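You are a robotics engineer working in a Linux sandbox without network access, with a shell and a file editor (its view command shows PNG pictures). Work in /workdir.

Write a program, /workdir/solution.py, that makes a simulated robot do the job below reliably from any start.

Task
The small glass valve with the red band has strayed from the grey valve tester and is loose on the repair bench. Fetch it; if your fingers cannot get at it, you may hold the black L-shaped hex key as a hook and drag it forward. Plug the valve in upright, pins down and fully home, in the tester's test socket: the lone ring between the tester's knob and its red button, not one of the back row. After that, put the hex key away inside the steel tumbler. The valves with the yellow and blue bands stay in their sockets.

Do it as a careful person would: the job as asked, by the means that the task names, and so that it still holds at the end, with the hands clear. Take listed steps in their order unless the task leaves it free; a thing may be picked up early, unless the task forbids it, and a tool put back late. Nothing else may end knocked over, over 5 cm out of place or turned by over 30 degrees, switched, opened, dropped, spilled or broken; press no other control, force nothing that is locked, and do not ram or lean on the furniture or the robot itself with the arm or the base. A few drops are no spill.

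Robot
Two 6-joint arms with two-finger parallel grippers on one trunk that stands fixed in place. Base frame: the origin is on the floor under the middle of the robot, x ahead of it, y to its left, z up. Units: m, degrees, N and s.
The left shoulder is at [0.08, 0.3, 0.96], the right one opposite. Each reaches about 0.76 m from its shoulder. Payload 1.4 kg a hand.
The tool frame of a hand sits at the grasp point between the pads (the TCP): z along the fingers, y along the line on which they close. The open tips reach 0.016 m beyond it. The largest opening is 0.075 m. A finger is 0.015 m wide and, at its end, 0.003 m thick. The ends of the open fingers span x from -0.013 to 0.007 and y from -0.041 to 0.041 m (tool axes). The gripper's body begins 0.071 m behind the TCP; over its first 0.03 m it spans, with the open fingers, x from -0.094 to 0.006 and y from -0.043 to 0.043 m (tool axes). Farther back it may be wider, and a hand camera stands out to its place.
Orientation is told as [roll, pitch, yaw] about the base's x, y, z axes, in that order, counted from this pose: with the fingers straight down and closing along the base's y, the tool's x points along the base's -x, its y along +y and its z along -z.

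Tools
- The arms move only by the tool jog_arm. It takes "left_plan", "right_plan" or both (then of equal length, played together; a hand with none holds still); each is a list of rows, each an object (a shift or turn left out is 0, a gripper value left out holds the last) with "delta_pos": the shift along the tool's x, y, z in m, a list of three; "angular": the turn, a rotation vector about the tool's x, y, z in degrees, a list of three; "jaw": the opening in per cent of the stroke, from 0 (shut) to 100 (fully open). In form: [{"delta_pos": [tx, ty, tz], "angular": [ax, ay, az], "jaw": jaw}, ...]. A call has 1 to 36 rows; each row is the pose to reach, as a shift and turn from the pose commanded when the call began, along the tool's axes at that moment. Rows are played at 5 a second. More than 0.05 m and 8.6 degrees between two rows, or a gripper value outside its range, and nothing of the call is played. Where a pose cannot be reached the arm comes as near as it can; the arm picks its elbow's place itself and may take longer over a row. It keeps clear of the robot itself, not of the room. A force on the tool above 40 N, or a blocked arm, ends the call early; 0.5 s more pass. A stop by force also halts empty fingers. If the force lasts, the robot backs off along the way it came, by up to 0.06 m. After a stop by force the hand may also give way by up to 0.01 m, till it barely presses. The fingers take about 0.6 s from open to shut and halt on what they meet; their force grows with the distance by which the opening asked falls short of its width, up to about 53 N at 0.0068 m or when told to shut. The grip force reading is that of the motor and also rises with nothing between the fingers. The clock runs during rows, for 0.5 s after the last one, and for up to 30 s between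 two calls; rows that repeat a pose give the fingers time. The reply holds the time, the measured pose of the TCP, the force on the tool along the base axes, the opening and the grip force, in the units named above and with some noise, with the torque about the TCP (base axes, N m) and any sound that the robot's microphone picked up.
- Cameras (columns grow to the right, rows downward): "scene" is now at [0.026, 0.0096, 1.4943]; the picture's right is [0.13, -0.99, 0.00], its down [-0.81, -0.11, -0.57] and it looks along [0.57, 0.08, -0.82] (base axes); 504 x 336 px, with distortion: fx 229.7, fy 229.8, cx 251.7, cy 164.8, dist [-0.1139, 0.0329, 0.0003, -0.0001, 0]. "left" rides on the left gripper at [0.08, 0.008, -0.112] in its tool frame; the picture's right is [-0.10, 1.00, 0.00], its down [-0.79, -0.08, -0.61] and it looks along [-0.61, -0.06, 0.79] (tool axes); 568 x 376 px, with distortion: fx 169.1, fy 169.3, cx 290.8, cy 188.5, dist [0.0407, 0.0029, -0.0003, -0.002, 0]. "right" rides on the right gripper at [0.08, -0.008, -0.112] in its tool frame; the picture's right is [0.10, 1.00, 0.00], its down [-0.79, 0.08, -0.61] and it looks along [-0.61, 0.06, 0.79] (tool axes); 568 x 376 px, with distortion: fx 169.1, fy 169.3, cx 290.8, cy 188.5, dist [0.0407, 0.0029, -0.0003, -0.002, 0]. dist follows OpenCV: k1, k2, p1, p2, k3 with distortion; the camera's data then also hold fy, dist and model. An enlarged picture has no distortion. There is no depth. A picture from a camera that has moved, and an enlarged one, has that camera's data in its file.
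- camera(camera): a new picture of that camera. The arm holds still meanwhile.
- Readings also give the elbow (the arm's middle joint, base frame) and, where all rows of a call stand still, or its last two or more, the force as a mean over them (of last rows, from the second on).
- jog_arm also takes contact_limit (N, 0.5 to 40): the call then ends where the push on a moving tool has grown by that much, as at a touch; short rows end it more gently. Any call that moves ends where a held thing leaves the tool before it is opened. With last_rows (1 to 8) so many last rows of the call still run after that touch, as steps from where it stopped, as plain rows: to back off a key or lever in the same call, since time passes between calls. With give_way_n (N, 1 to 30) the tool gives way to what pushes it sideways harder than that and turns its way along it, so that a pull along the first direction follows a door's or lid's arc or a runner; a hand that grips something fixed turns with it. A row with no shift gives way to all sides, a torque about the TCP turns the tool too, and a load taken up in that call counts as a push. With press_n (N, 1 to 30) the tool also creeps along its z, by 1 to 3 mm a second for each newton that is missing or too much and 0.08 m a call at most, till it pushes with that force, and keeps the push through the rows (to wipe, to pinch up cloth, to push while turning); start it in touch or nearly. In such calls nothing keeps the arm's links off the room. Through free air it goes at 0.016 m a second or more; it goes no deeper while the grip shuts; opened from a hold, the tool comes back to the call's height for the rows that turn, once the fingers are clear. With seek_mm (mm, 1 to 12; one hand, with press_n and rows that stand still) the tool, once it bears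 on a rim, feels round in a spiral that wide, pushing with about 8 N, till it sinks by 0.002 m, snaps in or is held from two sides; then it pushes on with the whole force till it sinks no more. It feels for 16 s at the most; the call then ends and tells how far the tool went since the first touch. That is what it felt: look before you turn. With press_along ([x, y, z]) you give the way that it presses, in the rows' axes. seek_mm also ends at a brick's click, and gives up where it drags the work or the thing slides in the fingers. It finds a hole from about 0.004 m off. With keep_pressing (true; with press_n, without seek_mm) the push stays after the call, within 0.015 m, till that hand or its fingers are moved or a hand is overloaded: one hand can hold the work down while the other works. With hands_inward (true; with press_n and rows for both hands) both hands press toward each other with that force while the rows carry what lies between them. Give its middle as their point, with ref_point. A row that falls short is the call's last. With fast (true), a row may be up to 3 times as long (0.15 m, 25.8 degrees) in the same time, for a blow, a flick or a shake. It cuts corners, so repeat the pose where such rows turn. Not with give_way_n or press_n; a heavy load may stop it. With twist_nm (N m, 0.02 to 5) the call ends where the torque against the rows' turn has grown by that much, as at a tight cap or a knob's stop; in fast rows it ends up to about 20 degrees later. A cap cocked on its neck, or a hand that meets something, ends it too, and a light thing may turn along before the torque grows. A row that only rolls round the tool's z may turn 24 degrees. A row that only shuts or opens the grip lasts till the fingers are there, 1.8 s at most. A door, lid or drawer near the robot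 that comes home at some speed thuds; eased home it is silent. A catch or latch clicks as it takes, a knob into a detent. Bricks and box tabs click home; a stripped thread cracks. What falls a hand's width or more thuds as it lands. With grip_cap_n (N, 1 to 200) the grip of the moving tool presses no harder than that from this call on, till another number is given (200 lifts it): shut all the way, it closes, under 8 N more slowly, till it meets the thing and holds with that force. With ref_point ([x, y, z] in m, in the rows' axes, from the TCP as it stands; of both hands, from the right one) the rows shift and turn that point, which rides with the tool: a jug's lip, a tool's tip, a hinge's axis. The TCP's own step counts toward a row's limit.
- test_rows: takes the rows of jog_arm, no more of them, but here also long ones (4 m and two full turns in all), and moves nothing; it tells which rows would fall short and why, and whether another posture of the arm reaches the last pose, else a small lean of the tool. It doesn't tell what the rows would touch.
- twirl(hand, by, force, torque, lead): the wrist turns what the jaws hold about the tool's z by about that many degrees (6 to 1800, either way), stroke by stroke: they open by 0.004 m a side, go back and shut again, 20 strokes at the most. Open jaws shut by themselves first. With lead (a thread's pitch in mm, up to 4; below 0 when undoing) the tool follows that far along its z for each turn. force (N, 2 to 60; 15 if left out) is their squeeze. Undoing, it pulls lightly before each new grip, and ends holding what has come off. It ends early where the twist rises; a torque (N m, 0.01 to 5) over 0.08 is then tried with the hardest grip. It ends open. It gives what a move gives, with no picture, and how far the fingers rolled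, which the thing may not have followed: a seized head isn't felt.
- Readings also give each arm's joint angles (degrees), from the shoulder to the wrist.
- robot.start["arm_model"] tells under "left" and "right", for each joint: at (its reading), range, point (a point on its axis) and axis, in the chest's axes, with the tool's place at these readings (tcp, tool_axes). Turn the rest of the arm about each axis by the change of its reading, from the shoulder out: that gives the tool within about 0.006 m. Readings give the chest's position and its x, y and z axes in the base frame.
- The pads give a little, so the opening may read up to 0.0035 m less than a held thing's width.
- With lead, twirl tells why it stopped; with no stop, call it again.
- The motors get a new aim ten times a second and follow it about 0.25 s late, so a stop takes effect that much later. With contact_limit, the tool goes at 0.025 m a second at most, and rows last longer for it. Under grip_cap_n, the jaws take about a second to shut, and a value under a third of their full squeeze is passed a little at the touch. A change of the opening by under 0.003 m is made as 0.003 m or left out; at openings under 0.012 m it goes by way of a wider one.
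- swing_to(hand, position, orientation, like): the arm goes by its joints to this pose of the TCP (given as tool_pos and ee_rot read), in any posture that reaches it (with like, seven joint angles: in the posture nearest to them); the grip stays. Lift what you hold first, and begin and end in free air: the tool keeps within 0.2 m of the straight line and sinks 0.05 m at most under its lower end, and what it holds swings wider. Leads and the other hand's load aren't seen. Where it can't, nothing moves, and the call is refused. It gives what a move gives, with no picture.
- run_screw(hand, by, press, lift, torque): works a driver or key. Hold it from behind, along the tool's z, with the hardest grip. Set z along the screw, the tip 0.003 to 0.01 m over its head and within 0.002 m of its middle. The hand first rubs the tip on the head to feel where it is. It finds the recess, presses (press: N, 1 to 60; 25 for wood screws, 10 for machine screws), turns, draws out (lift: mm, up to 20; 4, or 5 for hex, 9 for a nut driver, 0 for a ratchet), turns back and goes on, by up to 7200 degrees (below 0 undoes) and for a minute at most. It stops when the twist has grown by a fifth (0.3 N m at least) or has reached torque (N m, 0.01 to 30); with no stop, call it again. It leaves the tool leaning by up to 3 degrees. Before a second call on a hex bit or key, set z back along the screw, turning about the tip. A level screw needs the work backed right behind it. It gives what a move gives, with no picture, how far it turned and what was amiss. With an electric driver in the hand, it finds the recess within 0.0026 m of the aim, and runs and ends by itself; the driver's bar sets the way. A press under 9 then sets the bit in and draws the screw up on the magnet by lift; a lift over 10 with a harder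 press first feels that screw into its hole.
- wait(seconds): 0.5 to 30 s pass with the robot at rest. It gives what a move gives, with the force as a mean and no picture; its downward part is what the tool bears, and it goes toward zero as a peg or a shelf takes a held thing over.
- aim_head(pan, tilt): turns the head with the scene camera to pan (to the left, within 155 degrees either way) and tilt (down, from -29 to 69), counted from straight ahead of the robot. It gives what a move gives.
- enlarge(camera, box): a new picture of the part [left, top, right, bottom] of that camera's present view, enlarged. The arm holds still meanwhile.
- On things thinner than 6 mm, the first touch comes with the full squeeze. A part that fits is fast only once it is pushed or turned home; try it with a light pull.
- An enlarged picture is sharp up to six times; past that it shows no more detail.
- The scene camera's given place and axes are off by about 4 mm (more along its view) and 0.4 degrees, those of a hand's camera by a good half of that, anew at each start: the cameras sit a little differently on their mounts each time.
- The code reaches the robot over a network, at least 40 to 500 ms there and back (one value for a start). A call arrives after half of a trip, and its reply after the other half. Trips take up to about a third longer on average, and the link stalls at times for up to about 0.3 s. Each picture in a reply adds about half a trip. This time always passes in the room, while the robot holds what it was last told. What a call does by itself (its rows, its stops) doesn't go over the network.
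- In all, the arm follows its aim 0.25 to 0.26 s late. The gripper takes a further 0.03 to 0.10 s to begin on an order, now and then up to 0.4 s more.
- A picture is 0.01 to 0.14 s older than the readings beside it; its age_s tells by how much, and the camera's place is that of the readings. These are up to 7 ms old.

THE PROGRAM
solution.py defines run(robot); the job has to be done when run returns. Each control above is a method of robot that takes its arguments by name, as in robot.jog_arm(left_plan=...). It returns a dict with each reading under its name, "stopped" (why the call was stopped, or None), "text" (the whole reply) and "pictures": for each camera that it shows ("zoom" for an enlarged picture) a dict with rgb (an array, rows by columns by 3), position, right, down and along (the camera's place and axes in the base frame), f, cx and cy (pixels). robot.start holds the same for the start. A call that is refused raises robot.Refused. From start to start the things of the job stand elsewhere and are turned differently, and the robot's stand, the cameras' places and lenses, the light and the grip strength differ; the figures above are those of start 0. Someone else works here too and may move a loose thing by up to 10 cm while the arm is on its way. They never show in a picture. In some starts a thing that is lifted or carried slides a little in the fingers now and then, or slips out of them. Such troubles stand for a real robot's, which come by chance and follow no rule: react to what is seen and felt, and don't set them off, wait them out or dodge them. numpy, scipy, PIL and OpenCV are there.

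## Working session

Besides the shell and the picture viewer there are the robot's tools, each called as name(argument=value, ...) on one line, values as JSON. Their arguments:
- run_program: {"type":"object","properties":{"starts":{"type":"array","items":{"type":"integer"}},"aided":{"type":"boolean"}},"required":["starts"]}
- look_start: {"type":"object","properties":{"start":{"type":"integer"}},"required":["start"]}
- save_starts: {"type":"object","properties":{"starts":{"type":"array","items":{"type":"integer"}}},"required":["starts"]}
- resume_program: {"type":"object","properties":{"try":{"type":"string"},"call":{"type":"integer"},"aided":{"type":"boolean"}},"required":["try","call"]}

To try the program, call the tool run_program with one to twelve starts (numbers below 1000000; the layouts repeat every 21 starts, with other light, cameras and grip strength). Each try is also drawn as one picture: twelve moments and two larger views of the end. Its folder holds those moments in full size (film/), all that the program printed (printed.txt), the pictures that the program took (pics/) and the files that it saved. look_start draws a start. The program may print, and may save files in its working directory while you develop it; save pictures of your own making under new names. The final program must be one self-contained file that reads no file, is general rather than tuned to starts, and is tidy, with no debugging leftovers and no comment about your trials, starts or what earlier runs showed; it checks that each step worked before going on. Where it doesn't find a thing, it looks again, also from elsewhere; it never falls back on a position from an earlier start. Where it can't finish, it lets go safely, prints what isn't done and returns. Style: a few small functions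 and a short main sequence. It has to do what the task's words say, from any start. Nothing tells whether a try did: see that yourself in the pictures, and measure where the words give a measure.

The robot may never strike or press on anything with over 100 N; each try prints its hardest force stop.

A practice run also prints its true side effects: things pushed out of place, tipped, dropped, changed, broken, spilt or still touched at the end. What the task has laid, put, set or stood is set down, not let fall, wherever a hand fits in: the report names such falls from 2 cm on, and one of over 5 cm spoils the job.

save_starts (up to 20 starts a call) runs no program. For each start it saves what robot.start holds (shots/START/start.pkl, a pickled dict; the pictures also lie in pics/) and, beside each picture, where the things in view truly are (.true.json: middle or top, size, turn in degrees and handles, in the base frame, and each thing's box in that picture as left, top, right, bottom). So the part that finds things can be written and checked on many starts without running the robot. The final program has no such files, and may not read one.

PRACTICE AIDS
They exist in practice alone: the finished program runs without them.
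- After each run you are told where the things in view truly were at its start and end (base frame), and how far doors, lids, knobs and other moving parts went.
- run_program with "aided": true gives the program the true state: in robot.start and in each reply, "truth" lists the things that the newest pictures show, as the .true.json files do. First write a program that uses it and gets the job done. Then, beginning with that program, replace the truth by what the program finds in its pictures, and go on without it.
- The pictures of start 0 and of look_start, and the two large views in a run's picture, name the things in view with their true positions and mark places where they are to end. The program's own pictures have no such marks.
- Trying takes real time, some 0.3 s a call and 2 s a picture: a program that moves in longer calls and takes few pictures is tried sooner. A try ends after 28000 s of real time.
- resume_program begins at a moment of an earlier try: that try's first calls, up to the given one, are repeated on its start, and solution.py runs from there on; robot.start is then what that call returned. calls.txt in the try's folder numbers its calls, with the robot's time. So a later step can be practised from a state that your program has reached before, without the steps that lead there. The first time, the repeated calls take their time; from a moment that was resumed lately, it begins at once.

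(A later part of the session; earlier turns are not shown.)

View /workdir/dev/ends049.png

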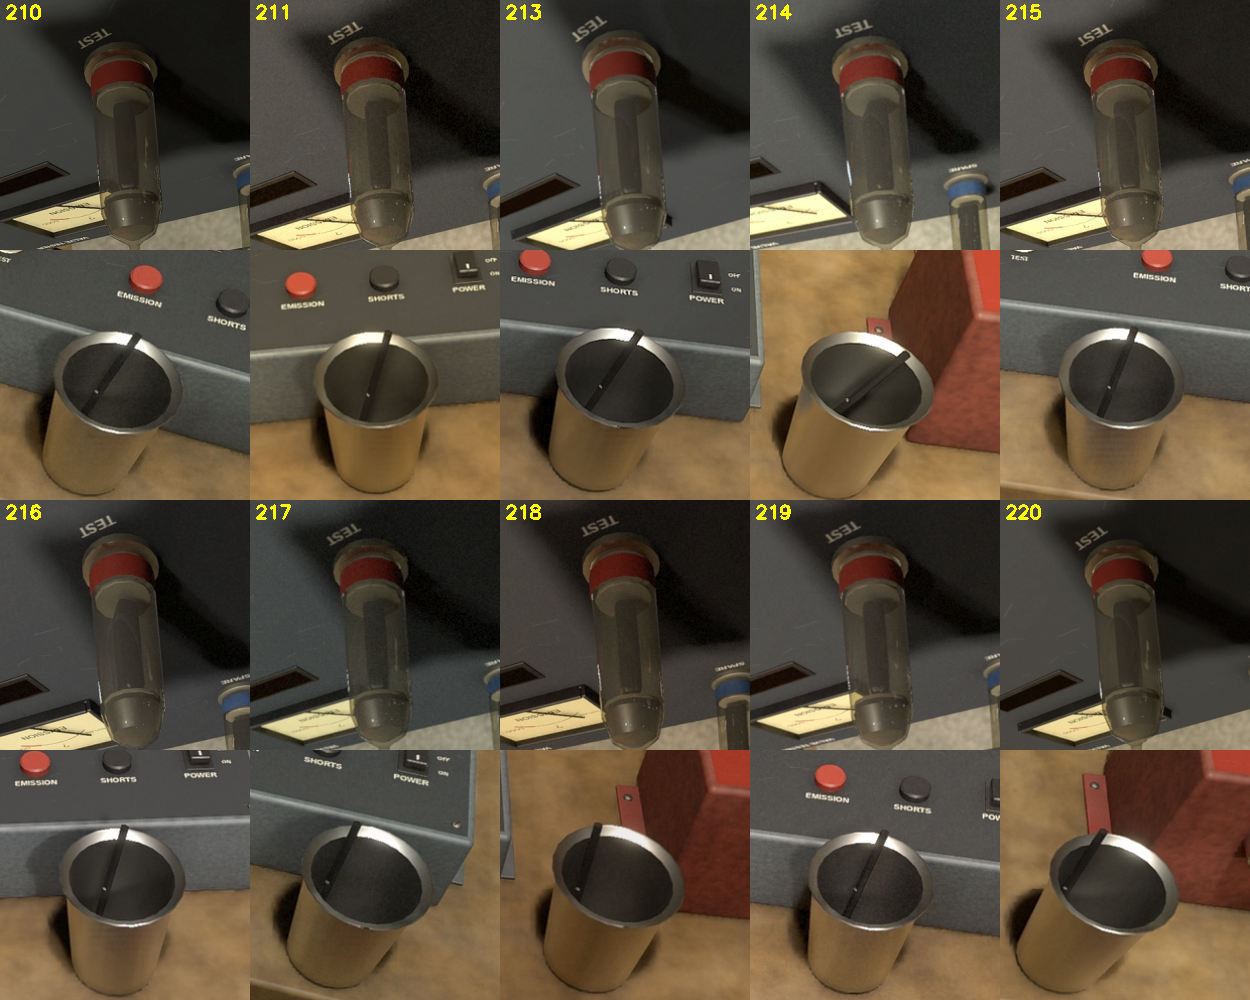

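run_program(starts=[221,222,223,224,225,226,227,228,229,230])

```text
start 221: the program ran to its end; ended at 1420 s after 659 calls; force stops 0; side effects: none; picture: runs/050_start221/film.png
truly, at the start (base frame, m): banded valve middle [0.7, 0.12, 0.853], turned 0.0 degrees; valve tester test socket middle [0.626, -0.14, 0.892], turned -90.0 degrees; hex key middle [0.502, 0.075, 0.822], turned 68.0 degrees; steel tumbler middle [0.527, -0.252, 0.864], turned 139.0 degrees; shorts test button middle [0.621, -0.285, 0.894], slid to -0.0 (shut 0.0, open 0.003); valve tester power switch middle [0.626, -0.34, 0.896], turned to -7.0 degrees (shut -7.0, open 7.0); emission test button middle [0.621, -0.23, 0.894], slid to -0.0 (shut 0.0, open 0.003); small parts drawer middle [0.636, 0.3, 0.716], slid to 0.0 (shut 0.0, open 0.3); string drawer middle [0.636, -0.2, 0.716], slid to 0.0 (shut 0.0, open 0.3); pickup winder crank middle [0.548, -0.57, 0.895], turned to 0.0 degrees (shut 0.0, open 360.0); iron cord middle [0.667, 0.472, 0.826]; turns counter reset button middle [0.608, -0.54, 0.944], slid to -0.0 (shut 0.0, open 0.003); heater voltage knob middle [0.626, -0.045, 0.899], turned to 0.0 degrees (shut 0.0, open 120.0); soldering iron middle [0.781, 0.33, 0.863], turned -90.0 degrees; soldering iron stand middle [0.756, 0.33, 0.846], turned -90.0 degrees; solder reel middle [0.766, 0.22, 0.834], turned 0.0 degrees
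truly, at the end (base frame, m): banded valve middle [0.627, -0.139, 0.918], turned -23.0 degrees; valve tester test socket middle [0.626, -0.14, 0.892], turned -90.0 degrees; steel tumbler middle [0.527, -0.252, 0.864], turned 140.0 degrees; pickup winder crank middle [0.548, -0.57, 0.895], turned to 0.0 degrees (shut 0.0, open 360.0); turns counter reset button middle [0.608, -0.54, 0.944], slid to -0.0 (shut 0.0, open 0.003); crimping lever middle [0.599, -0.75, 1.007], turned to -50.0 degrees (shut -50.0, open 3.0)
truly, parts that move: shorts test button slides from 0 (shut) to 3 (open) mm: -0 at the start, -0 to -0 on the way, -0 at the end; valve tester power switch turns from -7 (shut) to 7 (open) degrees: -7 at the start, -7 to -7 on the way, -7 at the end; emission test button slides from 0 (shut) to 3 (open) mm: -0 at the start, -0 to -0 on the way, -0 at the end; small parts drawer slides from 0 (shut) to 300 (open) mm: 0 at the start, 0 to 0 on the way, 0 at the end; string drawer slides from 0 (shut) to 300 (open) mm: 0 at the start, 0 to 0 on the way, 0 at the end; pickup winder crank turns from 0 (shut) to 360 (open) degrees: 0 at the start, 0 to 0 on the way, 0 at the end; turns counter reset button slides from 0 (shut) to 3 (open) mm: -0 at the start, -0 to -0 on the way, -0 at the end; heater voltage knob turns from 0 (shut) to 120 (open) degrees: 0 at the start, 0 to 0 on the way, 0 at the end
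A try went wrong: the left hand has no room there with the valve.
A try went wrong: the key is not in the fingers.
A try went wrong: the key is not seen in the tumbler.
A try went wrong: no hand gets at the key.
A try went wrong: the key is nowhere to be seen.
A try went wrong: no hand gets at the key.
A try went wrong: the key is nowhere to be seen.
A try went wrong: no hand gets at the key.
A try went wrong: the key is nowhere to be seen.
A try went wrong: no hand gets at the key.
A try went wrong: the key is nowhere to be seen.
A try went wrong: no hand gets at the key.
A try went wrong: the key is nowhere to be seen.
Not done: putting the key away, as every try went wrong.

start 222: the program ran to its end; ended at 195 s after 113 calls; force stops 0; side effects: none; picture: runs/050_start222/film.png
truly, at the start (base frame, m): banded valve middle [0.7, 0.32, 0.853], turned 0.0 degrees; valve tester test socket middle [0.626, 0.06, 0.892], turned -90.0 degrees; hex key middle [0.511, 0.223, 0.822], turned 63.0 degrees; steel tumbler middle [0.512, -0.236, 0.864], turned -60.0 degrees; heater voltage knob middle [0.626, 0.155, 0.899], turned to 0.0 degrees (shut 0.0, open 120.0); valve tester power switch middle [0.626, -0.14, 0.896], turned to -7.0 degrees (shut -7.0, open 7.0); shorts test button middle [0.621, -0.085, 0.894], slid to -0.0 (shut 0.0, open 0.003); pickup bobbin middle [0.716, -0.34, 0.895], turned to 0.0 degrees (shut 0.0, open 360.0); crimping lever middle [0.599, -0.55, 1.007], turned to -50.0 degrees (shut -50.0, open 3.0); emission test button middle [0.621, -0.03, 0.894], slid to -0.0 (shut 0.0, open 0.003); small parts drawer middle [0.636, 0.5, 0.716], slid to 0.0 (shut 0.0, open 0.3); banded valve middle [0.741, 0.13, 0.918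], turned -90.0 degrees; solder reel middle [0.766, 0.42, 0.834], turned 0.0 degrees; waxing sponge middle [0.536, -0.67, 0.836]; banded valve middle [0.741, 0.08, 0.918], turned -90.0 degrees; string drawer middle [0.636, 0.0, 0.716], slid to 0.0 (shut 0.0, open 0.3)
truly, at the end (base frame, m): banded valve middle [0.626, 0.06, 0.918], turned -23.0 degrees; valve tester test socket middle [0.626, 0.06, 0.892], turned -90.0 degrees; hex key middle [0.521, -0.236, 0.871], turned 160.0 degrees; steel tumbler middle [0.512, -0.236, 0.864], turned -60.0 degrees
truly, parts that move: heater voltage knob turns from 0 (shut) to 120 (open) degrees: 0 at the start, 0 to 0 on the way, 0 at the end; valve tester power switch turns from -7 (shut) to 7 (open) degrees: -7 at the start, -7 to -7 on the way, -7 at the end; shorts test button slides from 0 (shut) to 3 (open) mm: -0 at the start, -0 to -0 on the way, -0 at the end; pickup bobbin turns from 0 (shut) to 360 (open) degrees: 0 at the start, 0 to 0 on the way, 0 at the end; crimping lever turns from -50 (shut) to 3 (open) degrees: -50 at the start, -50 to -50 on the way, -50 at the end; emission test button slides from 0 (shut) to 3 (open) mm: -0 at the start, -0 to -0 on the way, -0 at the end; small parts drawer slides from 0 (shut) to 300 (open) mm: 0 at the start, 0 to 0 on the way, 0 at the end; string drawer slides from 0 (shut) to 300 (open) mm: 0 at the start, 0 to 0 on the way, 0 at the end

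start 223: the program ran to its end; ended at 235 s after 132 calls; force stops 0; side effects: none; picture: runs/050_start223/film.png
truly, at the start (base frame, m): banded valve middle [0.7, 0.22, 0.853], turned 0.0 degrees; valve tester test socket middle [0.626, -0.04, 0.892], turned -90.0 degrees; hex key middle [0.519, 0.067, 0.822], turned -64.0 degrees; steel tumbler middle [0.514, -0.151, 0.864], turned 69.0 degrees; pickup winder crank middle [0.548, -0.47, 0.895], turned to 0.0 degrees (shut 0.0, open 360.0); valve tester power switch middle [0.626, -0.24, 0.896], turned to -7.0 degrees (shut -7.0, open 7.0); shorts test button middle [0.621, -0.185, 0.894], slid to -0.0 (shut 0.0, open 0.003); turns counter reset button middle [0.608, -0.44, 0.944], slid to -0.0 (shut 0.0, open 0.003); emission test button middle [0.621, -0.13, 0.894], slid to -0.0 (shut 0.0, open 0.003); small parts drawer middle [0.636, 0.4, 0.716], slid to 0.0 (shut 0.0, open 0.3); heater voltage knob middle [0.626, 0.055, 0.899], turned to 0.0 degrees (shut 0.0, open 120.0); string drawer middle [0.636, -0.1, 0.716], slid to 0.0 (shut 0.0, open 0.3); soldering iron middle [0.781, 0.43, 0.863], turned -90.0 degrees; solder reel middle [0.766, 0.32, 0.834], turned 0.0 degrees; soldering iron stand middle [0.756, 0.43, 0.846], turned -90.0 degrees; iron cord middle [0.667, 0.572, 0.826]
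truly, at the end (base frame, m): banded valve middle [0.626, -0.04, 0.918], turned -23.0 degrees; valve tester test socket middle [0.626, -0.04, 0.892], turned -90.0 degrees; hex key middle [0.523, -0.151, 0.871], turned 158.0 degrees; steel tumbler middle [0.514, -0.151, 0.864], turned 69.0 degrees; pickup winder crank middle [0.548, -0.47, 0.895], turned to 0.0 degrees (shut 0.0, open 360.0); crimping lever middle [0.599, -0.65, 1.007], turned to -50.0 degrees (shut -50.0, open 3.0); turns counter reset button middle [0.608, -0.44, 0.944], slid to -0.0 (shut 0.0, open 0.003); waxing sponge middle [0.536, -0.77, 0.836]
truly, parts that move: pickup winder crank turns from 0 (shut) to 360 (open) degrees: 0 at the start, 0 to 0 on the way, 0 at the end; valve tester power switch turns from -7 (shut) to 7 (open) degrees: -7 at the start, -7 to -7 on the way, -7 at the end; shorts test button slides from 0 (shut) to 3 (open) mm: -0 at the start, -0 to -0 on the way, -0 at the end; turns counter reset button slides from 0 (shut) to 3 (open) mm: -0 at the start, -0 to -0 on the way, -0 at the end; emission test button slides from 0 (shut) to 3 (open) mm: -0 at the start, -0 to -0 on the way, -0 at the end; small parts drawer slides from 0 (shut) to 300 (open) mm: 0 at the start, 0 to 0 on the way, 0 at the end; heater voltage knob turns from 0 (shut) to 120 (open) degrees: 0 at the start, 0 to 0 on the way, 0 at the end; string drawer slides from 0 (shut) to 300 (open) mm: 0 at the start, 0 to 0 on the way, 0 at the end

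start 224: the program ran to its end; ended at 312 s after 148 calls; force stops 0; side effects: none; picture: runs/050_start224/film.png
truly, at the start (base frame, m): banded valve middle [0.7, 0.32, 0.853], turned 0.0 degrees; valve tester test socket middle [0.626, 0.06, 0.892], turned -90.0 degrees; hex key middle [0.559, 0.404, 0.822], turned 84.0 degrees; steel tumbler middle [0.53, -0.083, 0.864], turned -124.0 degrees; heater voltage knob middle [0.626, 0.155, 0.899], turned to 0.0 degrees (shut 0.0, open 120.0); valve tester power switch middle [0.626, -0.14, 0.896], turned to -7.0 degrees (shut -7.0, open 7.0); shorts test button middle [0.621, -0.085, 0.894], slid to -0.0 (shut 0.0, open 0.003); pickup bobbin middle [0.716, -0.34, 0.895], turned to 0.0 degrees (shut 0.0, open 360.0); crimping lever middle [0.599, -0.55, 1.007], turned to -50.0 degrees (shut -50.0, open 3.0); emission test button middle [0.621, -0.03, 0.894], slid to -0.0 (shut 0.0, open 0.003); small parts drawer middle [0.636, 0.5, 0.716], slid to 0.0 (shut 0.0, open 0.3); banded valve middle [0.741, 0.13, 0.918], turned -90.0 degrees; waxing sponge middle [0.536, -0.67, 0.836]; banded valve middle [0.741, 0.08, 0.918], turned -90.0 degrees; string drawer middle [0.636, 0.0, 0.716], slid to 0.0 (shut 0.0, open 0.3); soldering iron middle [0.781, 0.53, 0.863], turned -90.0 degrees
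truly, at the end (base frame, m): banded valve middle [0.626, 0.06, 0.918], turned -24.0 degrees; valve tester test socket middle [0.626, 0.06, 0.892], turned -90.0 degrees; hex key middle [0.539, -0.089, 0.87], turned 141.0 degrees; steel tumbler middle [0.53, -0.083, 0.864], turned -124.0 degrees; crimping lever middle [0.599, -0.55, 1.007], turned to -50.0 degrees (shut -50.0, open 3.0); pickup winder crank middle [0.548, -0.37, 0.895], turned to 0.0 degrees (shut 0.0, open 360.0); waxing sponge middle [0.536, -0.67, 0.836]; turns counter reset button middle [0.608, -0.34, 0.944], slid to -0.0 (shut 0.0, open 0.003)
truly, parts that move: heater voltage knob turns from 0 (shut) to 120 (open) degrees: 0 at the start, 0 to 0 on the way, 0 at the end; valve tester power switch turns from -7 (shut) to 7 (open) degrees: -7 at the start, -7 to -7 on the way, -7 at the end; shorts test button slides from 0 (shut) to 3 (open) mm: -0 at the start, -0 to -0 on the way, -0 at the end; pickup bobbin turns from 0 (shut) to 360 (open) degrees: 0 at the start, 0 to 0 on the way, 0 at the end; crimping lever turns from -50 (shut) to 3 (open) degrees: -50 at the start, -50 to -50 on the way, -50 at the end; emission test button slides from 0 (shut) to 3 (open) mm: -0 at the start, -0 to -0 on the way, -0 at the end; small parts drawer slides from 0 (shut) to 300 (open) mm: 0 at the start, 0 to 0 on the way, 0 at the end; string drawer slides from 0 (shut) to 300 (open) mm: 0 at the start, 0 to 0 on the way, 0 at the end
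A try went wrong: the left arm stopped: stopped in row 4 (left hand): the held thing left the tool; the commanded pose is now the measured one.

start 225: the program ran to its end; ended at 246 s after 132 calls; force stops 0; side effects: none; picture: runs/050_start225/film.png
truly, at the start (base frame, m): banded valve middle [0.7, 0.27, 0.853], turned 0.0 degrees; valve tester test socket middle [0.626, 0.01, 0.892], turned -90.0 degrees; hex key middle [0.516, 0.218, 0.822], turned 146.0 degrees; steel tumbler middle [0.53, -0.086, 0.864], turned -95.0 degrees; pickup winder crank middle [0.548, -0.42, 0.895], turned to 0.0 degrees (shut 0.0, open 360.0); turns counter reset button middle [0.608, -0.39, 0.944], slid to -0.0 (shut 0.0, open 0.003); shorts test button middle [0.621, -0.135, 0.894], slid to -0.0 (shut 0.0, open 0.003); heater voltage knob middle [0.626, 0.105, 0.899], turned to 0.0 degrees (shut 0.0, open 120.0); emission test button middle [0.621, -0.08, 0.894], slid to -0.0 (shut 0.0, open 0.003); small parts drawer middle [0.636, 0.45, 0.716], slid to 0.0 (shut 0.0, open 0.3); solder reel middle [0.766, 0.37, 0.834], turned 0.0 degrees; crimping lever middle [0.599, -0.6, 1.007], turned to -50.0 degrees (shut -50.0, open 3.0); string drawer middle [0.636, -0.05, 0.716], slid to 0.0 (shut 0.0, open 0.3); soldering iron middle [0.781, 0.48, 0.863], turned -90.0 degrees; soldering iron stand middle [0.756, 0.48, 0.846], turned -90.0 degrees; banded valve middle [0.741, 0.08, 0.918], turned -90.0 degrees
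truly, at the end (base frame, m): banded valve middle [0.626, 0.01, 0.918], turned -24.0 degrees; valve tester test socket middle [0.626, 0.01, 0.892], turned -90.0 degrees; hex key middle [0.538, -0.095, 0.87], turned 129.0 degrees; steel tumbler middle [0.53, -0.086, 0.864], turned -95.0 degrees; crimping lever middle [0.599, -0.6, 1.007], turned to -50.0 degrees (shut -50.0, open 3.0); pickup winder crank middle [0.548, -0.42, 0.895], turned to 0.0 degrees (shut 0.0, open 360.0); waxing sponge middle [0.536, -0.72, 0.836]
truly, parts that move: pickup winder crank turns from 0 (shut) to 360 (open) degrees: 0 at the start, 0 to 0 on the way, 0 at the end; turns counter reset button slides from 0 (shut) to 3 (open) mm: -0 at the start, -0 to -0 on the way, -0 at the end; shorts test button slides from 0 (shut) to 3 (open) mm: -0 at the start, -0 to -0 on the way, -0 at the end; heater voltage knob turns from 0 (shut) to 120 (open) degrees: 0 at the start, 0 to 0 on the way, 0 at the end; emission test button slides from 0 (shut) to 3 (open) mm: -0 at the start, -0 to -0 on the way, -0 at the end; small parts drawer slides from 0 (shut) to 300 (open) mm: 0 at the start, 0 to 0 on the way, 0 at the end; crimping lever turns from -50 (shut) to 3 (open) degrees: -50 at the start, -50 to -50 on the way, -50 at the end; string drawer slides from 0 (shut) to 300 (open) mm: 0 at the start, 0 to 0 on the way, 0 at the end

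start 226: the program ran to its end; ended at 329 s after 186 calls; force stops 0; side effects: none; picture: runs/050_start226/film.png
truly, at the start (base frame, m): banded valve middle [0.7, 0.22, 0.853], turned 0.0 degrees; valve tester test socket middle [0.626, -0.04, 0.892], turned -90.0 degrees; hex key middle [0.549, 0.299, 0.822], turned -119.0 degrees; steel tumbler middle [0.53, -0.089, 0.864], turned 135.0 degrees; pickup winder crank middle [0.548, -0.47, 0.895], turned to 0.0 degrees (shut 0.0, open 360.0); valve tester power switch middle [0.626, -0.24, 0.896], turned to -7.0 degrees (shut -7.0, open 7.0); shorts test button middle [0.621, -0.185, 0.894], slid to -0.0 (shut 0.0, open 0.003); turns counter reset button middle [0.608, -0.44, 0.944], slid to -0.0 (shut 0.0, open 0.003); emission test button middle [0.621, -0.13, 0.894], slid to -0.0 (shut 0.0, open 0.003); small parts drawer middle [0.636, 0.4, 0.716], slid to 0.0 (shut 0.0, open 0.3); heater voltage knob middle [0.626, 0.055, 0.899], turned to 0.0 degrees (shut 0.0, open 120.0); pickup bobbin middle [0.716, -0.44, 0.895], turned to 0.0 degrees (shut 0.0, open 360.0); string drawer middle [0.636, -0.1, 0.716], slid to 0.0 (shut 0.0, open 0.3); soldering iron middle [0.781, 0.43, 0.863], turned -90.0 degrees; solder reel middle [0.766, 0.32, 0.834], turned 0.0 degrees; soldering iron stand middle [0.756, 0.43, 0.846], turned -90.0 degrees
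truly, at the end (base frame, m): banded valve middle [0.626, -0.04, 0.918], turned -12.0 degrees; valve tester test socket middle [0.626, -0.04, 0.892], turned -90.0 degrees; hex key middle [0.539, -0.092, 0.868], turned 132.0 degrees; steel tumbler middle [0.532, -0.088, 0.864], turned 136.0 degrees; pickup winder crank middle [0.548, -0.47, 0.895], turned to 0.0 degrees (shut 0.0, open 360.0); crimping lever middle [0.599, -0.65, 1.007], turned to -50.0 degrees (shut -50.0, open 3.0); waxing sponge middle [0.536, -0.77, 0.836]
truly, parts that move: pickup winder crank turns from 0 (shut) to 360 (open) degrees: 0 at the start, 0 to 0 on the way, 0 at the end; valve tester power switch turns from -7 (shut) to 7 (open) degrees: -7 at the start, -7 to -7 on the way, -7 at the end; shorts test button slides from 0 (shut) to 3 (open) mm: -0 at the start, -0 to -0 on the way, -0 at the end; turns counter reset button slides from 0 (shut) to 3 (open) mm: -0 at the start, -0 to -0 on the way, -0 at the end; emission test button slides from 0 (shut) to 3 (open) mm: -0 at the start, -0 to -0 on the way, -0 at the end; small parts drawer slides from 0 (shut) to 300 (open) mm: 0 at the start, 0 to 0 on the way, 0 at the end; heater voltage knob turns from 0 (shut) to 120 (open) degrees: 0 at the start, 0 to 0 on the way, 0 at the end; pickup bobbin turns from 0 (shut) to 360 (open) degrees: 0 at the start, 0 to 0 on the way, 0 at the end
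A try went wrong: the left arm stopped: stopped in row 5 (left hand): the held thing left the tool; the commanded pose is now the measured one.
A try went wrong: the left arm stopped: stopped in row 6 (left hand): the held thing left the tool; the commanded pose is now the measured one.

start 227: the program ran to its end; ended at 426 s after 221 calls; force stops 0; side effects: none; picture: runs/050_start227/film.png
truly, at the start (base frame, m): banded valve middle [0.7, 0.27, 0.853], turned 0.0 degrees; valve tester test socket middle [0.626, 0.01, 0.892], turned -90.0 degrees; hex key middle [0.516, 0.303, 0.822], turned -25.0 degrees; steel tumbler middle [0.526, -0.132, 0.864], turned -33.0 degrees; pickup winder crank middle [0.548, -0.42, 0.895], turned to 0.0 degrees (shut 0.0, open 360.0); turns counter reset button middle [0.608, -0.39, 0.944], slid to -0.0 (shut 0.0, open 0.003); valve tester power switch middle [0.626, -0.19, 0.896], turned to -7.0 degrees (shut -7.0, open 7.0); shorts test button middle [0.621, -0.135, 0.894], slid to -0.0 (shut 0.0, open 0.003); heater voltage knob middle [0.626, 0.105, 0.899], turned to 0.0 degrees (shut 0.0, open 120.0); emission test button middle [0.621, -0.08, 0.894], slid to -0.0 (shut 0.0, open 0.003); small parts drawer middle [0.636, 0.45, 0.716], slid to 0.0 (shut 0.0, open 0.3); solder reel middle [0.766, 0.37, 0.834], turned 0.0 degrees; crimping lever middle [0.599, -0.6, 1.007], turned to -50.0 degrees (shut -50.0, open 3.0); string drawer middle [0.636, -0.05, 0.716], slid to 0.0 (shut 0.0, open 0.3); soldering iron middle [0.781, 0.48, 0.863], turned -90.0 degrees; soldering iron stand middle [0.756, 0.48, 0.846], turned -90.0 degrees
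truly, at the end (base frame, m): banded valve middle [0.626, 0.01, 0.918], turned -24.0 degrees; valve tester test socket middle [0.626, 0.01, 0.892], turned -90.0 degrees; hex key middle [0.532, -0.139, 0.869], turned 121.0 degrees; steel tumbler middle [0.525, -0.132, 0.864], turned -34.0 degrees; pickup winder crank middle [0.548, -0.42, 0.895], turned to 0.0 degrees (shut 0.0, open 360.0); crimping lever middle [0.599, -0.6, 1.007], turned to -50.0 degrees (shut -50.0, open 3.0); turns counter reset button middle [0.608, -0.39, 0.944], slid to -0.0 (shut 0.0, open 0.003); waxing sponge middle [0.536, -0.72, 0.836]
truly, parts that move: pickup winder crank turns from 0 (shut) to 360 (open) degrees: 0 at the start, 0 to 0 on the way, 0 at the end; turns counter reset button slides from 0 (shut) to 3 (open) mm: -0 at the start, -0 to -0 on the way, -0 at the end; valve tester power switch turns from -7 (shut) to 7 (open) degrees: -7 at the start, -7 to -7 on the way, -7 at the end; shorts test button slides from 0 (shut) to 3 (open) mm: -0 at the start, -0 to -0 on the way, -0 at the end; heater voltage knob turns from 0 (shut) to 120 (open) degrees: 0 at the start, 0 to 0 on the way, 0 at the end; emission test button slides from 0 (shut) to 3 (open) mm: -0 at the start, -0 to -0 on the way, -0 at the end; small parts drawer slides from 0 (shut) to 300 (open) mm: 0 at the start, 0 to 0 on the way, 0 at the end; crimping lever turns from -50 (shut) to 3 (open) degrees: -50 at the start, -50 to -50 on the way, -50 at the end
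A try went wrong: the left arm stopped: stopped in row 24 (left hand): the held thing left the tool; the commanded pose is now the measured one.
A try went wrong: the left arm stopped: stopped in row 7 (left hand): the held thing left the tool; the commanded pose is now the measured one.

start 228: the program ran to its end; ended at 261 s after 152 calls; force stops 0; side effects: none; picture: runs/050_start228/film.png
truly, at the start (base frame, m): banded valve middle [0.7, 0.32, 0.853], turned 0.0 degrees; valve tester test socket middle [0.626, 0.06, 0.892], turned -90.0 degrees; hex key middle [0.574, 0.285, 0.822], turned -85.0 degrees; steel tumbler middle [0.532, -0.184, 0.864], turned 77.0 degrees; heater voltage knob middle [0.626, 0.155, 0.899], turned to 0.0 degrees (shut 0.0, open 120.0); valve tester power switch middle [0.626, -0.14, 0.896], turned to -7.0 degrees (shut -7.0, open 7.0); shorts test button middle [0.621, -0.085, 0.894], slid to -0.0 (shut 0.0, open 0.003); pickup bobbin middle [0.716, -0.34, 0.895], turned to 0.0 degrees (shut 0.0, open 360.0); crimping lever middle [0.599, -0.55, 1.007], turned to -50.0 degrees (shut -50.0, open 3.0); emission test button middle [0.621, -0.03, 0.894], slid to -0.0 (shut 0.0, open 0.003); small parts drawer middle [0.636, 0.5, 0.716], slid to 0.0 (shut 0.0, open 0.3); banded valve middle [0.741, 0.13, 0.918], turned -90.0 degrees; waxing sponge middle [0.536, -0.67, 0.836]; banded valve middle [0.741, 0.08, 0.918], turned -90.0 degrees; soldering iron middle [0.781, 0.53, 0.863], turned -90.0 degrees; string drawer middle [0.636, 0.0, 0.716], slid to 0.0 (shut 0.0, open 0.3)
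truly, at the end (base frame, m): banded valve middle [0.626, 0.06, 0.918], turned -36.0 degrees; valve tester test socket middle [0.626, 0.06, 0.892], turned -90.0 degrees; hex key middle [0.541, -0.189, 0.869], turned 140.0 degrees; steel tumbler middle [0.532, -0.184, 0.864], turned 77.0 degrees; crimping lever middle [0.599, -0.55, 1.007], turned to -50.0 degrees (shut -50.0, open 3.0); waxing sponge middle [0.536, -0.67, 0.836]; pickup winder crank middle [0.548, -0.37, 0.895], turned to 0.0 degrees (shut 0.0, open 360.0)
truly, parts that move: heater voltage knob turns from 0 (shut) to 120 (open) degrees: 0 at the start, 0 to 0 on the way, 0 at the end; valve tester power switch turns from -7 (shut) to 7 (open) degrees: -7 at the start, -7 to -7 on the way, -7 at the end; shorts test button slides from 0 (shut) to 3 (open) mm: -0 at the start, -0 to -0 on the way, -0 at the end; pickup bobbin turns from 0 (shut) to 360 (open) degrees: 0 at the start, 0 to 0 on the way, 0 at the end; crimping lever turns from -50 (shut) to 3 (open) degrees: -50 at the start, -50 to -50 on the way, -50 at the end; emission test button slides from 0 (shut) to 3 (open) mm: -0 at the start, -0 to -0 on the way, -0 at the end; small parts drawer slides from 0 (shut) to 300 (open) mm: 0 at the start, 0 to 0 on the way, 0 at the end; string drawer slides from 0 (shut) to 300 (open) mm: 0 at the start, 0 to 0 on the way, 0 at the end
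A try went wrong: the key is not in the fingers.
A try went wrong: the left arm stopped: stopped in row 17 (left hand): the held thing left the tool; the commanded pose is now the measured one.

start 229: the program ran to its end; ended at 269 s after 142 calls; force stops 0; side effects: none; picture: runs/050_start229/film.png
truly, at the start (base frame, m): banded valve middle [0.7, 0.12, 0.853], turned 0.0 degrees; valve tester test socket middle [0.626, -0.14, 0.892], turned -90.0 degrees; hex key middle [0.544, 0.091, 0.822], turned 34.0 degrees; steel tumbler middle [0.526, -0.263, 0.864], turned 15.0 degrees; small parts drawer middle [0.636, 0.3, 0.716], slid to 0.0 (shut 0.0, open 0.3); pickup winder crank middle [0.548, -0.57, 0.895], turned to 0.0 degrees (shut 0.0, open 360.0); string drawer middle [0.636, -0.2, 0.716], slid to 0.0 (shut 0.0, open 0.3); iron cord middle [0.667, 0.472, 0.826]; turns counter reset button middle [0.608, -0.54, 0.944], slid to -0.0 (shut 0.0, open 0.003); heater voltage knob middle [0.626, -0.045, 0.899], turned to 0.0 degrees (shut 0.0, open 120.0); soldering iron middle [0.781, 0.33, 0.863], turned -90.0 degrees; soldering iron stand middle [0.756, 0.33, 0.846], turned -90.0 degrees; solder reel middle [0.766, 0.22, 0.834], turned 0.0 degrees; banded valve middle [0.741, -0.12, 0.918], turned -90.0 degrees; banded valve middle [0.741, -0.07, 0.918], turned -90.0 degrees
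truly, at the end (base frame, m): banded valve middle [0.627, -0.14, 0.918], turned -42.0 degrees; valve tester test socket middle [0.626, -0.14, 0.892], turned -90.0 degrees; hex key middle [0.532, -0.256, 0.872], turned -172.0 degrees; steel tumbler middle [0.526, -0.263, 0.864], turned 15.0 degrees; iron cord middle [0.667, 0.472, 0.826]
truly, parts that move: small parts drawer slides from 0 (shut) to 300 (open) mm: 0 at the start, 0 to 0 on the way, 0 at the end; pickup winder crank turns from 0 (shut) to 360 (open) degrees: 0 at the start, 0 to 0 on the way, 0 at the end; string drawer slides from 0 (shut) to 300 (open) mm: 0 at the start, 0 to 0 on the way, 0 at the end; turns counter reset button slides from 0 (shut) to 3 (open) mm: -0 at the start, -0 to -0 on the way, -0 at the end; heater voltage knob turns from 0 (shut) to 120 (open) degrees: 0 at the start, 0 to 0 on the way, 0 at the end; supply power switch turns from -7 (shut) to 7 (open) degrees: -7 at the start, -7 to -7 on the way, -7 at the end; extractor power switch turns from -7 (shut) to 7 (open) degrees: -7 at the start, -7 to -7 on the way, -7 at the end; supply voltage knob turns from 0 (shut) to 210 (open) degrees: 0 at the start, 0 to 0 on the way, 0 at the end

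start 230: the program ran to its end; ended at 196 s after 111 calls; force stops 0; side effects: none; picture: runs/050_start230/film.png
truly, at the start (base frame, m): banded valve middle [0.7, 0.32, 0.853], turned 0.0 degrees; valve tester test socket middle [0.626, 0.06, 0.892], turned -90.0 degrees; hex key middle [0.522, 0.169, 0.822], turned 42.0 degrees; steel tumbler middle [0.519, -0.123, 0.864], turned 114.0 degrees; pickup winder crank middle [0.548, -0.37, 0.895], turned to 0.0 degrees (shut 0.0, open 360.0); turns counter reset button middle [0.608, -0.34, 0.944], slid to -0.0 (shut 0.0, open 0.003); heater voltage knob middle [0.626, 0.155, 0.899], turned to 0.0 degrees (shut 0.0, open 120.0); valve tester power switch middle [0.626, -0.14, 0.896], turned to -7.0 degrees (shut -7.0, open 7.0); shorts test button middle [0.621, -0.085, 0.894], slid to -0.0 (shut 0.0, open 0.003); pickup bobbin middle [0.716, -0.34, 0.895], turned to 0.0 degrees (shut 0.0, open 360.0); crimping lever middle [0.599, -0.55, 1.007], turned to -50.0 degrees (shut -50.0, open 3.0); emission test button middle [0.621, -0.03, 0.894], slid to -0.0 (shut 0.0, open 0.003); small parts drawer middle [0.636, 0.5, 0.716], slid to 0.0 (shut 0.0, open 0.3); banded valve middle [0.741, 0.13, 0.918], turned -90.0 degrees; solder reel middle [0.766, 0.42, 0.834], turned 0.0 degrees; waxing sponge middle [0.536, -0.67, 0.836]
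truly, at the end (base frame, m): banded valve middle [0.626, 0.06, 0.918], turned -24.0 degrees; valve tester test socket middle [0.626, 0.06, 0.892], turned -90.0 degrees; hex key middle [0.53, -0.126, 0.87], turned 140.0 degrees; steel tumbler middle [0.519, -0.123, 0.864], turned 114.0 degrees; crimping lever middle [0.599, -0.55, 1.007], turned to -50.0 degrees (shut -50.0, open 3.0); pickup winder crank middle [0.548, -0.37, 0.895], turned to 0.0 degrees (shut 0.0, open 360.0); waxing sponge middle [0.536, -0.67, 0.836]; turns counter reset button middle [0.608, -0.34, 0.944], slid to -0.0 (shut 0.0, open 0.003)
truly, parts that move: pickup winder crank turns from 0 (shut) to 360 (open) degrees: 0 at the start, 0 to 0 on the way, 0 at the end; turns counter reset button slides from 0 (shut) to 3 (open) mm: -0 at the start, -0 to -0 on the way, -0 at the end; heater voltage knob turns from 0 (shut) to 120 (open) degrees: 0 at the start, 0 to 0 on the way, 0 at the end; valve tester power switch turns from -7 (shut) to 7 (open) degrees: -7 at the start, -7 to -7 on the way, -7 at the end; shorts test button slides from 0 (shut) to 3 (open) mm: -0 at the start, -0 to -0 on the way, -0 at the end; pickup bobbin turns from 0 (shut) to 360 (open) degrees: 0 at the start, 0 to 0 on the way, 0 at the end; crimping lever turns from -50 (shut) to 3 (open) degrees: -50 at the start, -50 to -50 on the way, -50 at the end; emission test button slides from 0 (shut) to 3 (open) mm: -0 at the start, -0 to -0 on the way, -0 at the end
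```

```bash
cd /workdir; for s in 210 211 217 219 220; do echo "== $s"; awk '$1+0>0{k=substr($4,1,1); if($4=="swing_to")k="["$1":S]"; printf "%s", k}' runs/049_start$s/calls.txt; echo; done
```

```text
== 210
jjjjceceeeceejcjcjcjcjcjcjjcejjjjjjjjjjcceejcceejjjjjjj[56:S]jjcceejjceeeceejjcejjjjjjjjjceeeceejjcejceejjjjjjjjjjjjjjjjceejjcejjjjjjjjcejcejcejjjceejceejjjjceee
== 211
jjjjceceeeceejcjcjcjcjcjcjcjjcejjjjjjjjjcceejjjjjj[51:S]jjcceejceeeceejjcejjjjjjjj[78:S]jjjceeeceejjjcejjceejjjjjjjjjjcejcejcejjjceejjcejjjceee
== 217
jjjjceceeeceejcjcjcjcjcjcjjcejjjjjjjjjjcceejjjjjjj[51:S]jjcceejceeeceejjjcejjjjjjjjjjceeeceejjcejjjjjjjjjjjjjjjjceejjcejjjjjjjjcejcejcejjjceejceejjjjceee
== 219
jjjjceceeeceejcjcjcjcjcjcjcjjcejjjjjjjjjjcceejjjjjj[52:S]jjcceejceeeceejjjcejjjjjjj[79:S]jjjjceeeceejjjcejjjjjjjjjjjjjjjceejjcejjjjjjjjcejcejcejjjceejceejjjjceee
== 220
jjjjceceeeceejcjcjcjcjcjcjjcejjjjjjjjjjcceejjcceejjjjjjj[57:S]jjcceejceeeceejjcejceeeejcejcjcejcejjjjjjjjjjceeeceejjjcejjjjjjjjcejcejcejjjceejjceejjjjceee
```

```bash
cd /workdir; awk '$1+0>0 && $1<260{k=substr($4,1,1); if($4=="swing_to")k="["$1":S]"; if($1%20==0)k="("$1")"k; printf "%s", k}' runs/050_start221/calls.txt; echo; ls runs/050_start221/pics/*.png | xargs -n1 basename | sort -n | head -150 | tr '\n' ' ' | sed 's/.png//g' | fold -w 200
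```

```text
jjjjceceeeceejcjcjc(20)jcjcjcjjcejjceejjjjj(40)jjjjjjjjjjjjjceejcjc(60)jcjcjcjcjcjjcejjjjjj(80)jjjcceejjcceejjjjjjj(100)[100:S]jjcceejceeeceejjjce(120)jjjjjjjjjceeeceejjce(140)jjjjjjjjjjjjjjjceejj(160)jcejjjjjjjjjcejcejce(180)jjjceejcejjjceeeceee(200)ceeeeejcejcjcjcjcjcj(220)cjcejceeeceeeejcejce(240)jcjcjcjcjcjcejcjcjce
000_left 000_right 000_scene 007_scene 008_zoom 009_scene 010_zoom 011_zoom 012_zoom 013_scene 014_zoom 015_zoom 018_left 021_left 023_left 026_left 028_left 031_left 035_left 036_zoom 041_scene 042_z
oom 043_zoom 068_scene 069_zoom 070_zoom 072_right 075_right 078_right 080_right 083_right 085_right 088_right 091_right 092_zoom 104_right 105_scene 106_zoom 107_zoom 110_right 111_scene 112_zoom 113
_zoom 126_right 127_scene 128_zoom 129_zoom 131_scene 132_zoom 133_zoom 134_zoom 135_scene 136_zoom 137_zoom 142_right 143_zoom 154_scene 155_zoom 156_zoom 157_zoom 158_scene 159_zoom 160_zoom 164_rig
ht 165_zoom 183_scene 184_zoom 185_zoom 190_right 191_zoom 202_right 203_zoom 205_right 206_zoom 208_right 209_zoom 213_scene 214_zoom 215_zoom 217_scene 218_zoom 222_scene 223_zoom 224_zoom 225_zoom 
226_scene 227_zoom 228_zoom 229_zoom 230_scene 231_zoom 232_zoom 233_zoom 234_zoom 235_zoom 237_left 238_zoom 240_left 242_left 245_left 247_left 249_left 251_left 254_left 255_zoom 257_scene 258_zoom
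 259_zoom 260_zoom 261_scene 262_zoom 263_zoom 264_zoom 265_zoom 267_left 268_zoom 270_left 271_zoom 273_left 275_left 278_left 280_left 282_left 284_left 285_zoom 287_left 290_left 292_left 293_zoom 
295_left 298_right 301_right 303_right 304_zoom 306_right 308_right 310_right 312_right 314_right 317_right 319_right 321_right 323_right 325_scene 326_zoom 327_zoom 328_zoom 329_scene 330_zoom 331_zo
om 
```

View /workdir/runs/050_start221/film.png

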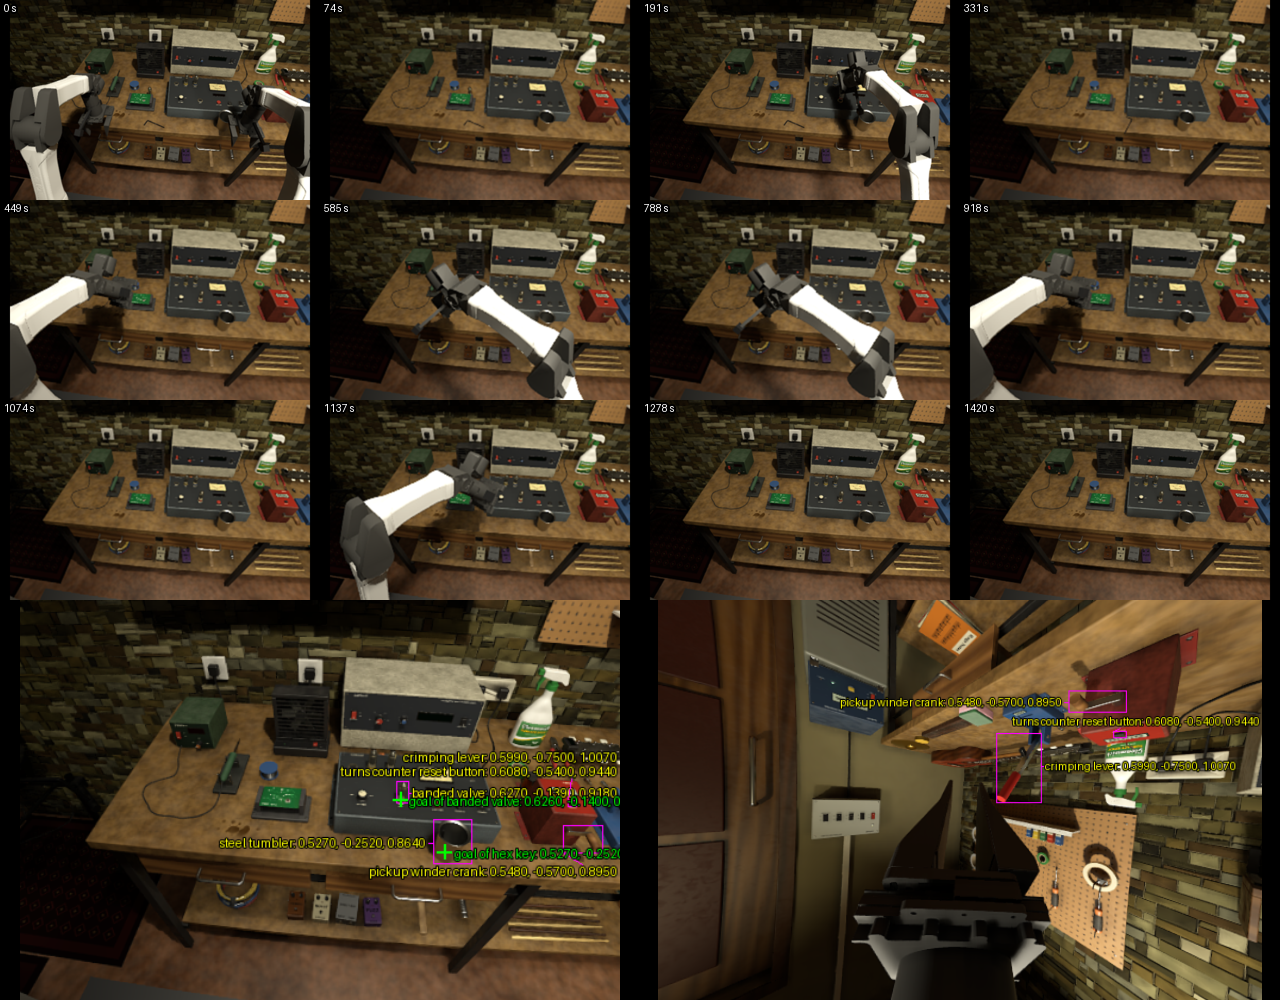

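```bash
cd /workdir; python3 - <<'EOF'
import cv2,numpy as np
names=['191_zoom','203_zoom','206_zoom','209_zoom','215_zoom','218_zoom','224_zoom','225_zoom','229_zoom']
t=[]
for n in names:
    im=cv2.resize(cv2.imread(f'runs/050_start221/pics/{n}.png'),(450,300),interpolation=cv2.INTER_AREA)
    im=np.clip(255*(im/255.)**0.7,0,255).astype(np.uint8); cv2.putText(im,n,(5,18),0,0.6,(0,255,255),2); t.append(im)
cv2.imwrite('dev/m221.png',np.vstack([np.hstack(t[i:i+3]) for i in (0,3,6)]))
EOF
sed -n 160,196p runs/050_start221/calls.txt | awk '{printf "%s:%s:%s ", $1,$2,substr($4,1,3)}' | fold -w 200
```

```text
160:350.5:jog 161:350.7:cam 162:351.0:enl 163:352.2:jog 164:353.9:jog 165:358.0:jog 166:359.7:jog 167:361.0:jog 168:362.1:jog 169:363.8:jog 170:365.5:jog 171:372.7:jog 172:372.9:cam 173:373.1:enl 174:
374.8:jog 175:375.0:cam 176:375.3:enl 177:377.0:jog 178:377.2:cam 179:377.5:enl 180:379.3:jog 181:382.6:jog 182:386.8:jog 183:386.9:cam 184:387.2:enl 185:387.6:enl 186:391.0:jog 187:391.1:cam 188:391.
4:enl 189:393.3:jog 190:395.8:jog 191:400.7:jog 192:400.9:cam 193:401.2:enl 194:401.6:enl 195:401.9:enl 196:402.2:cam 
```

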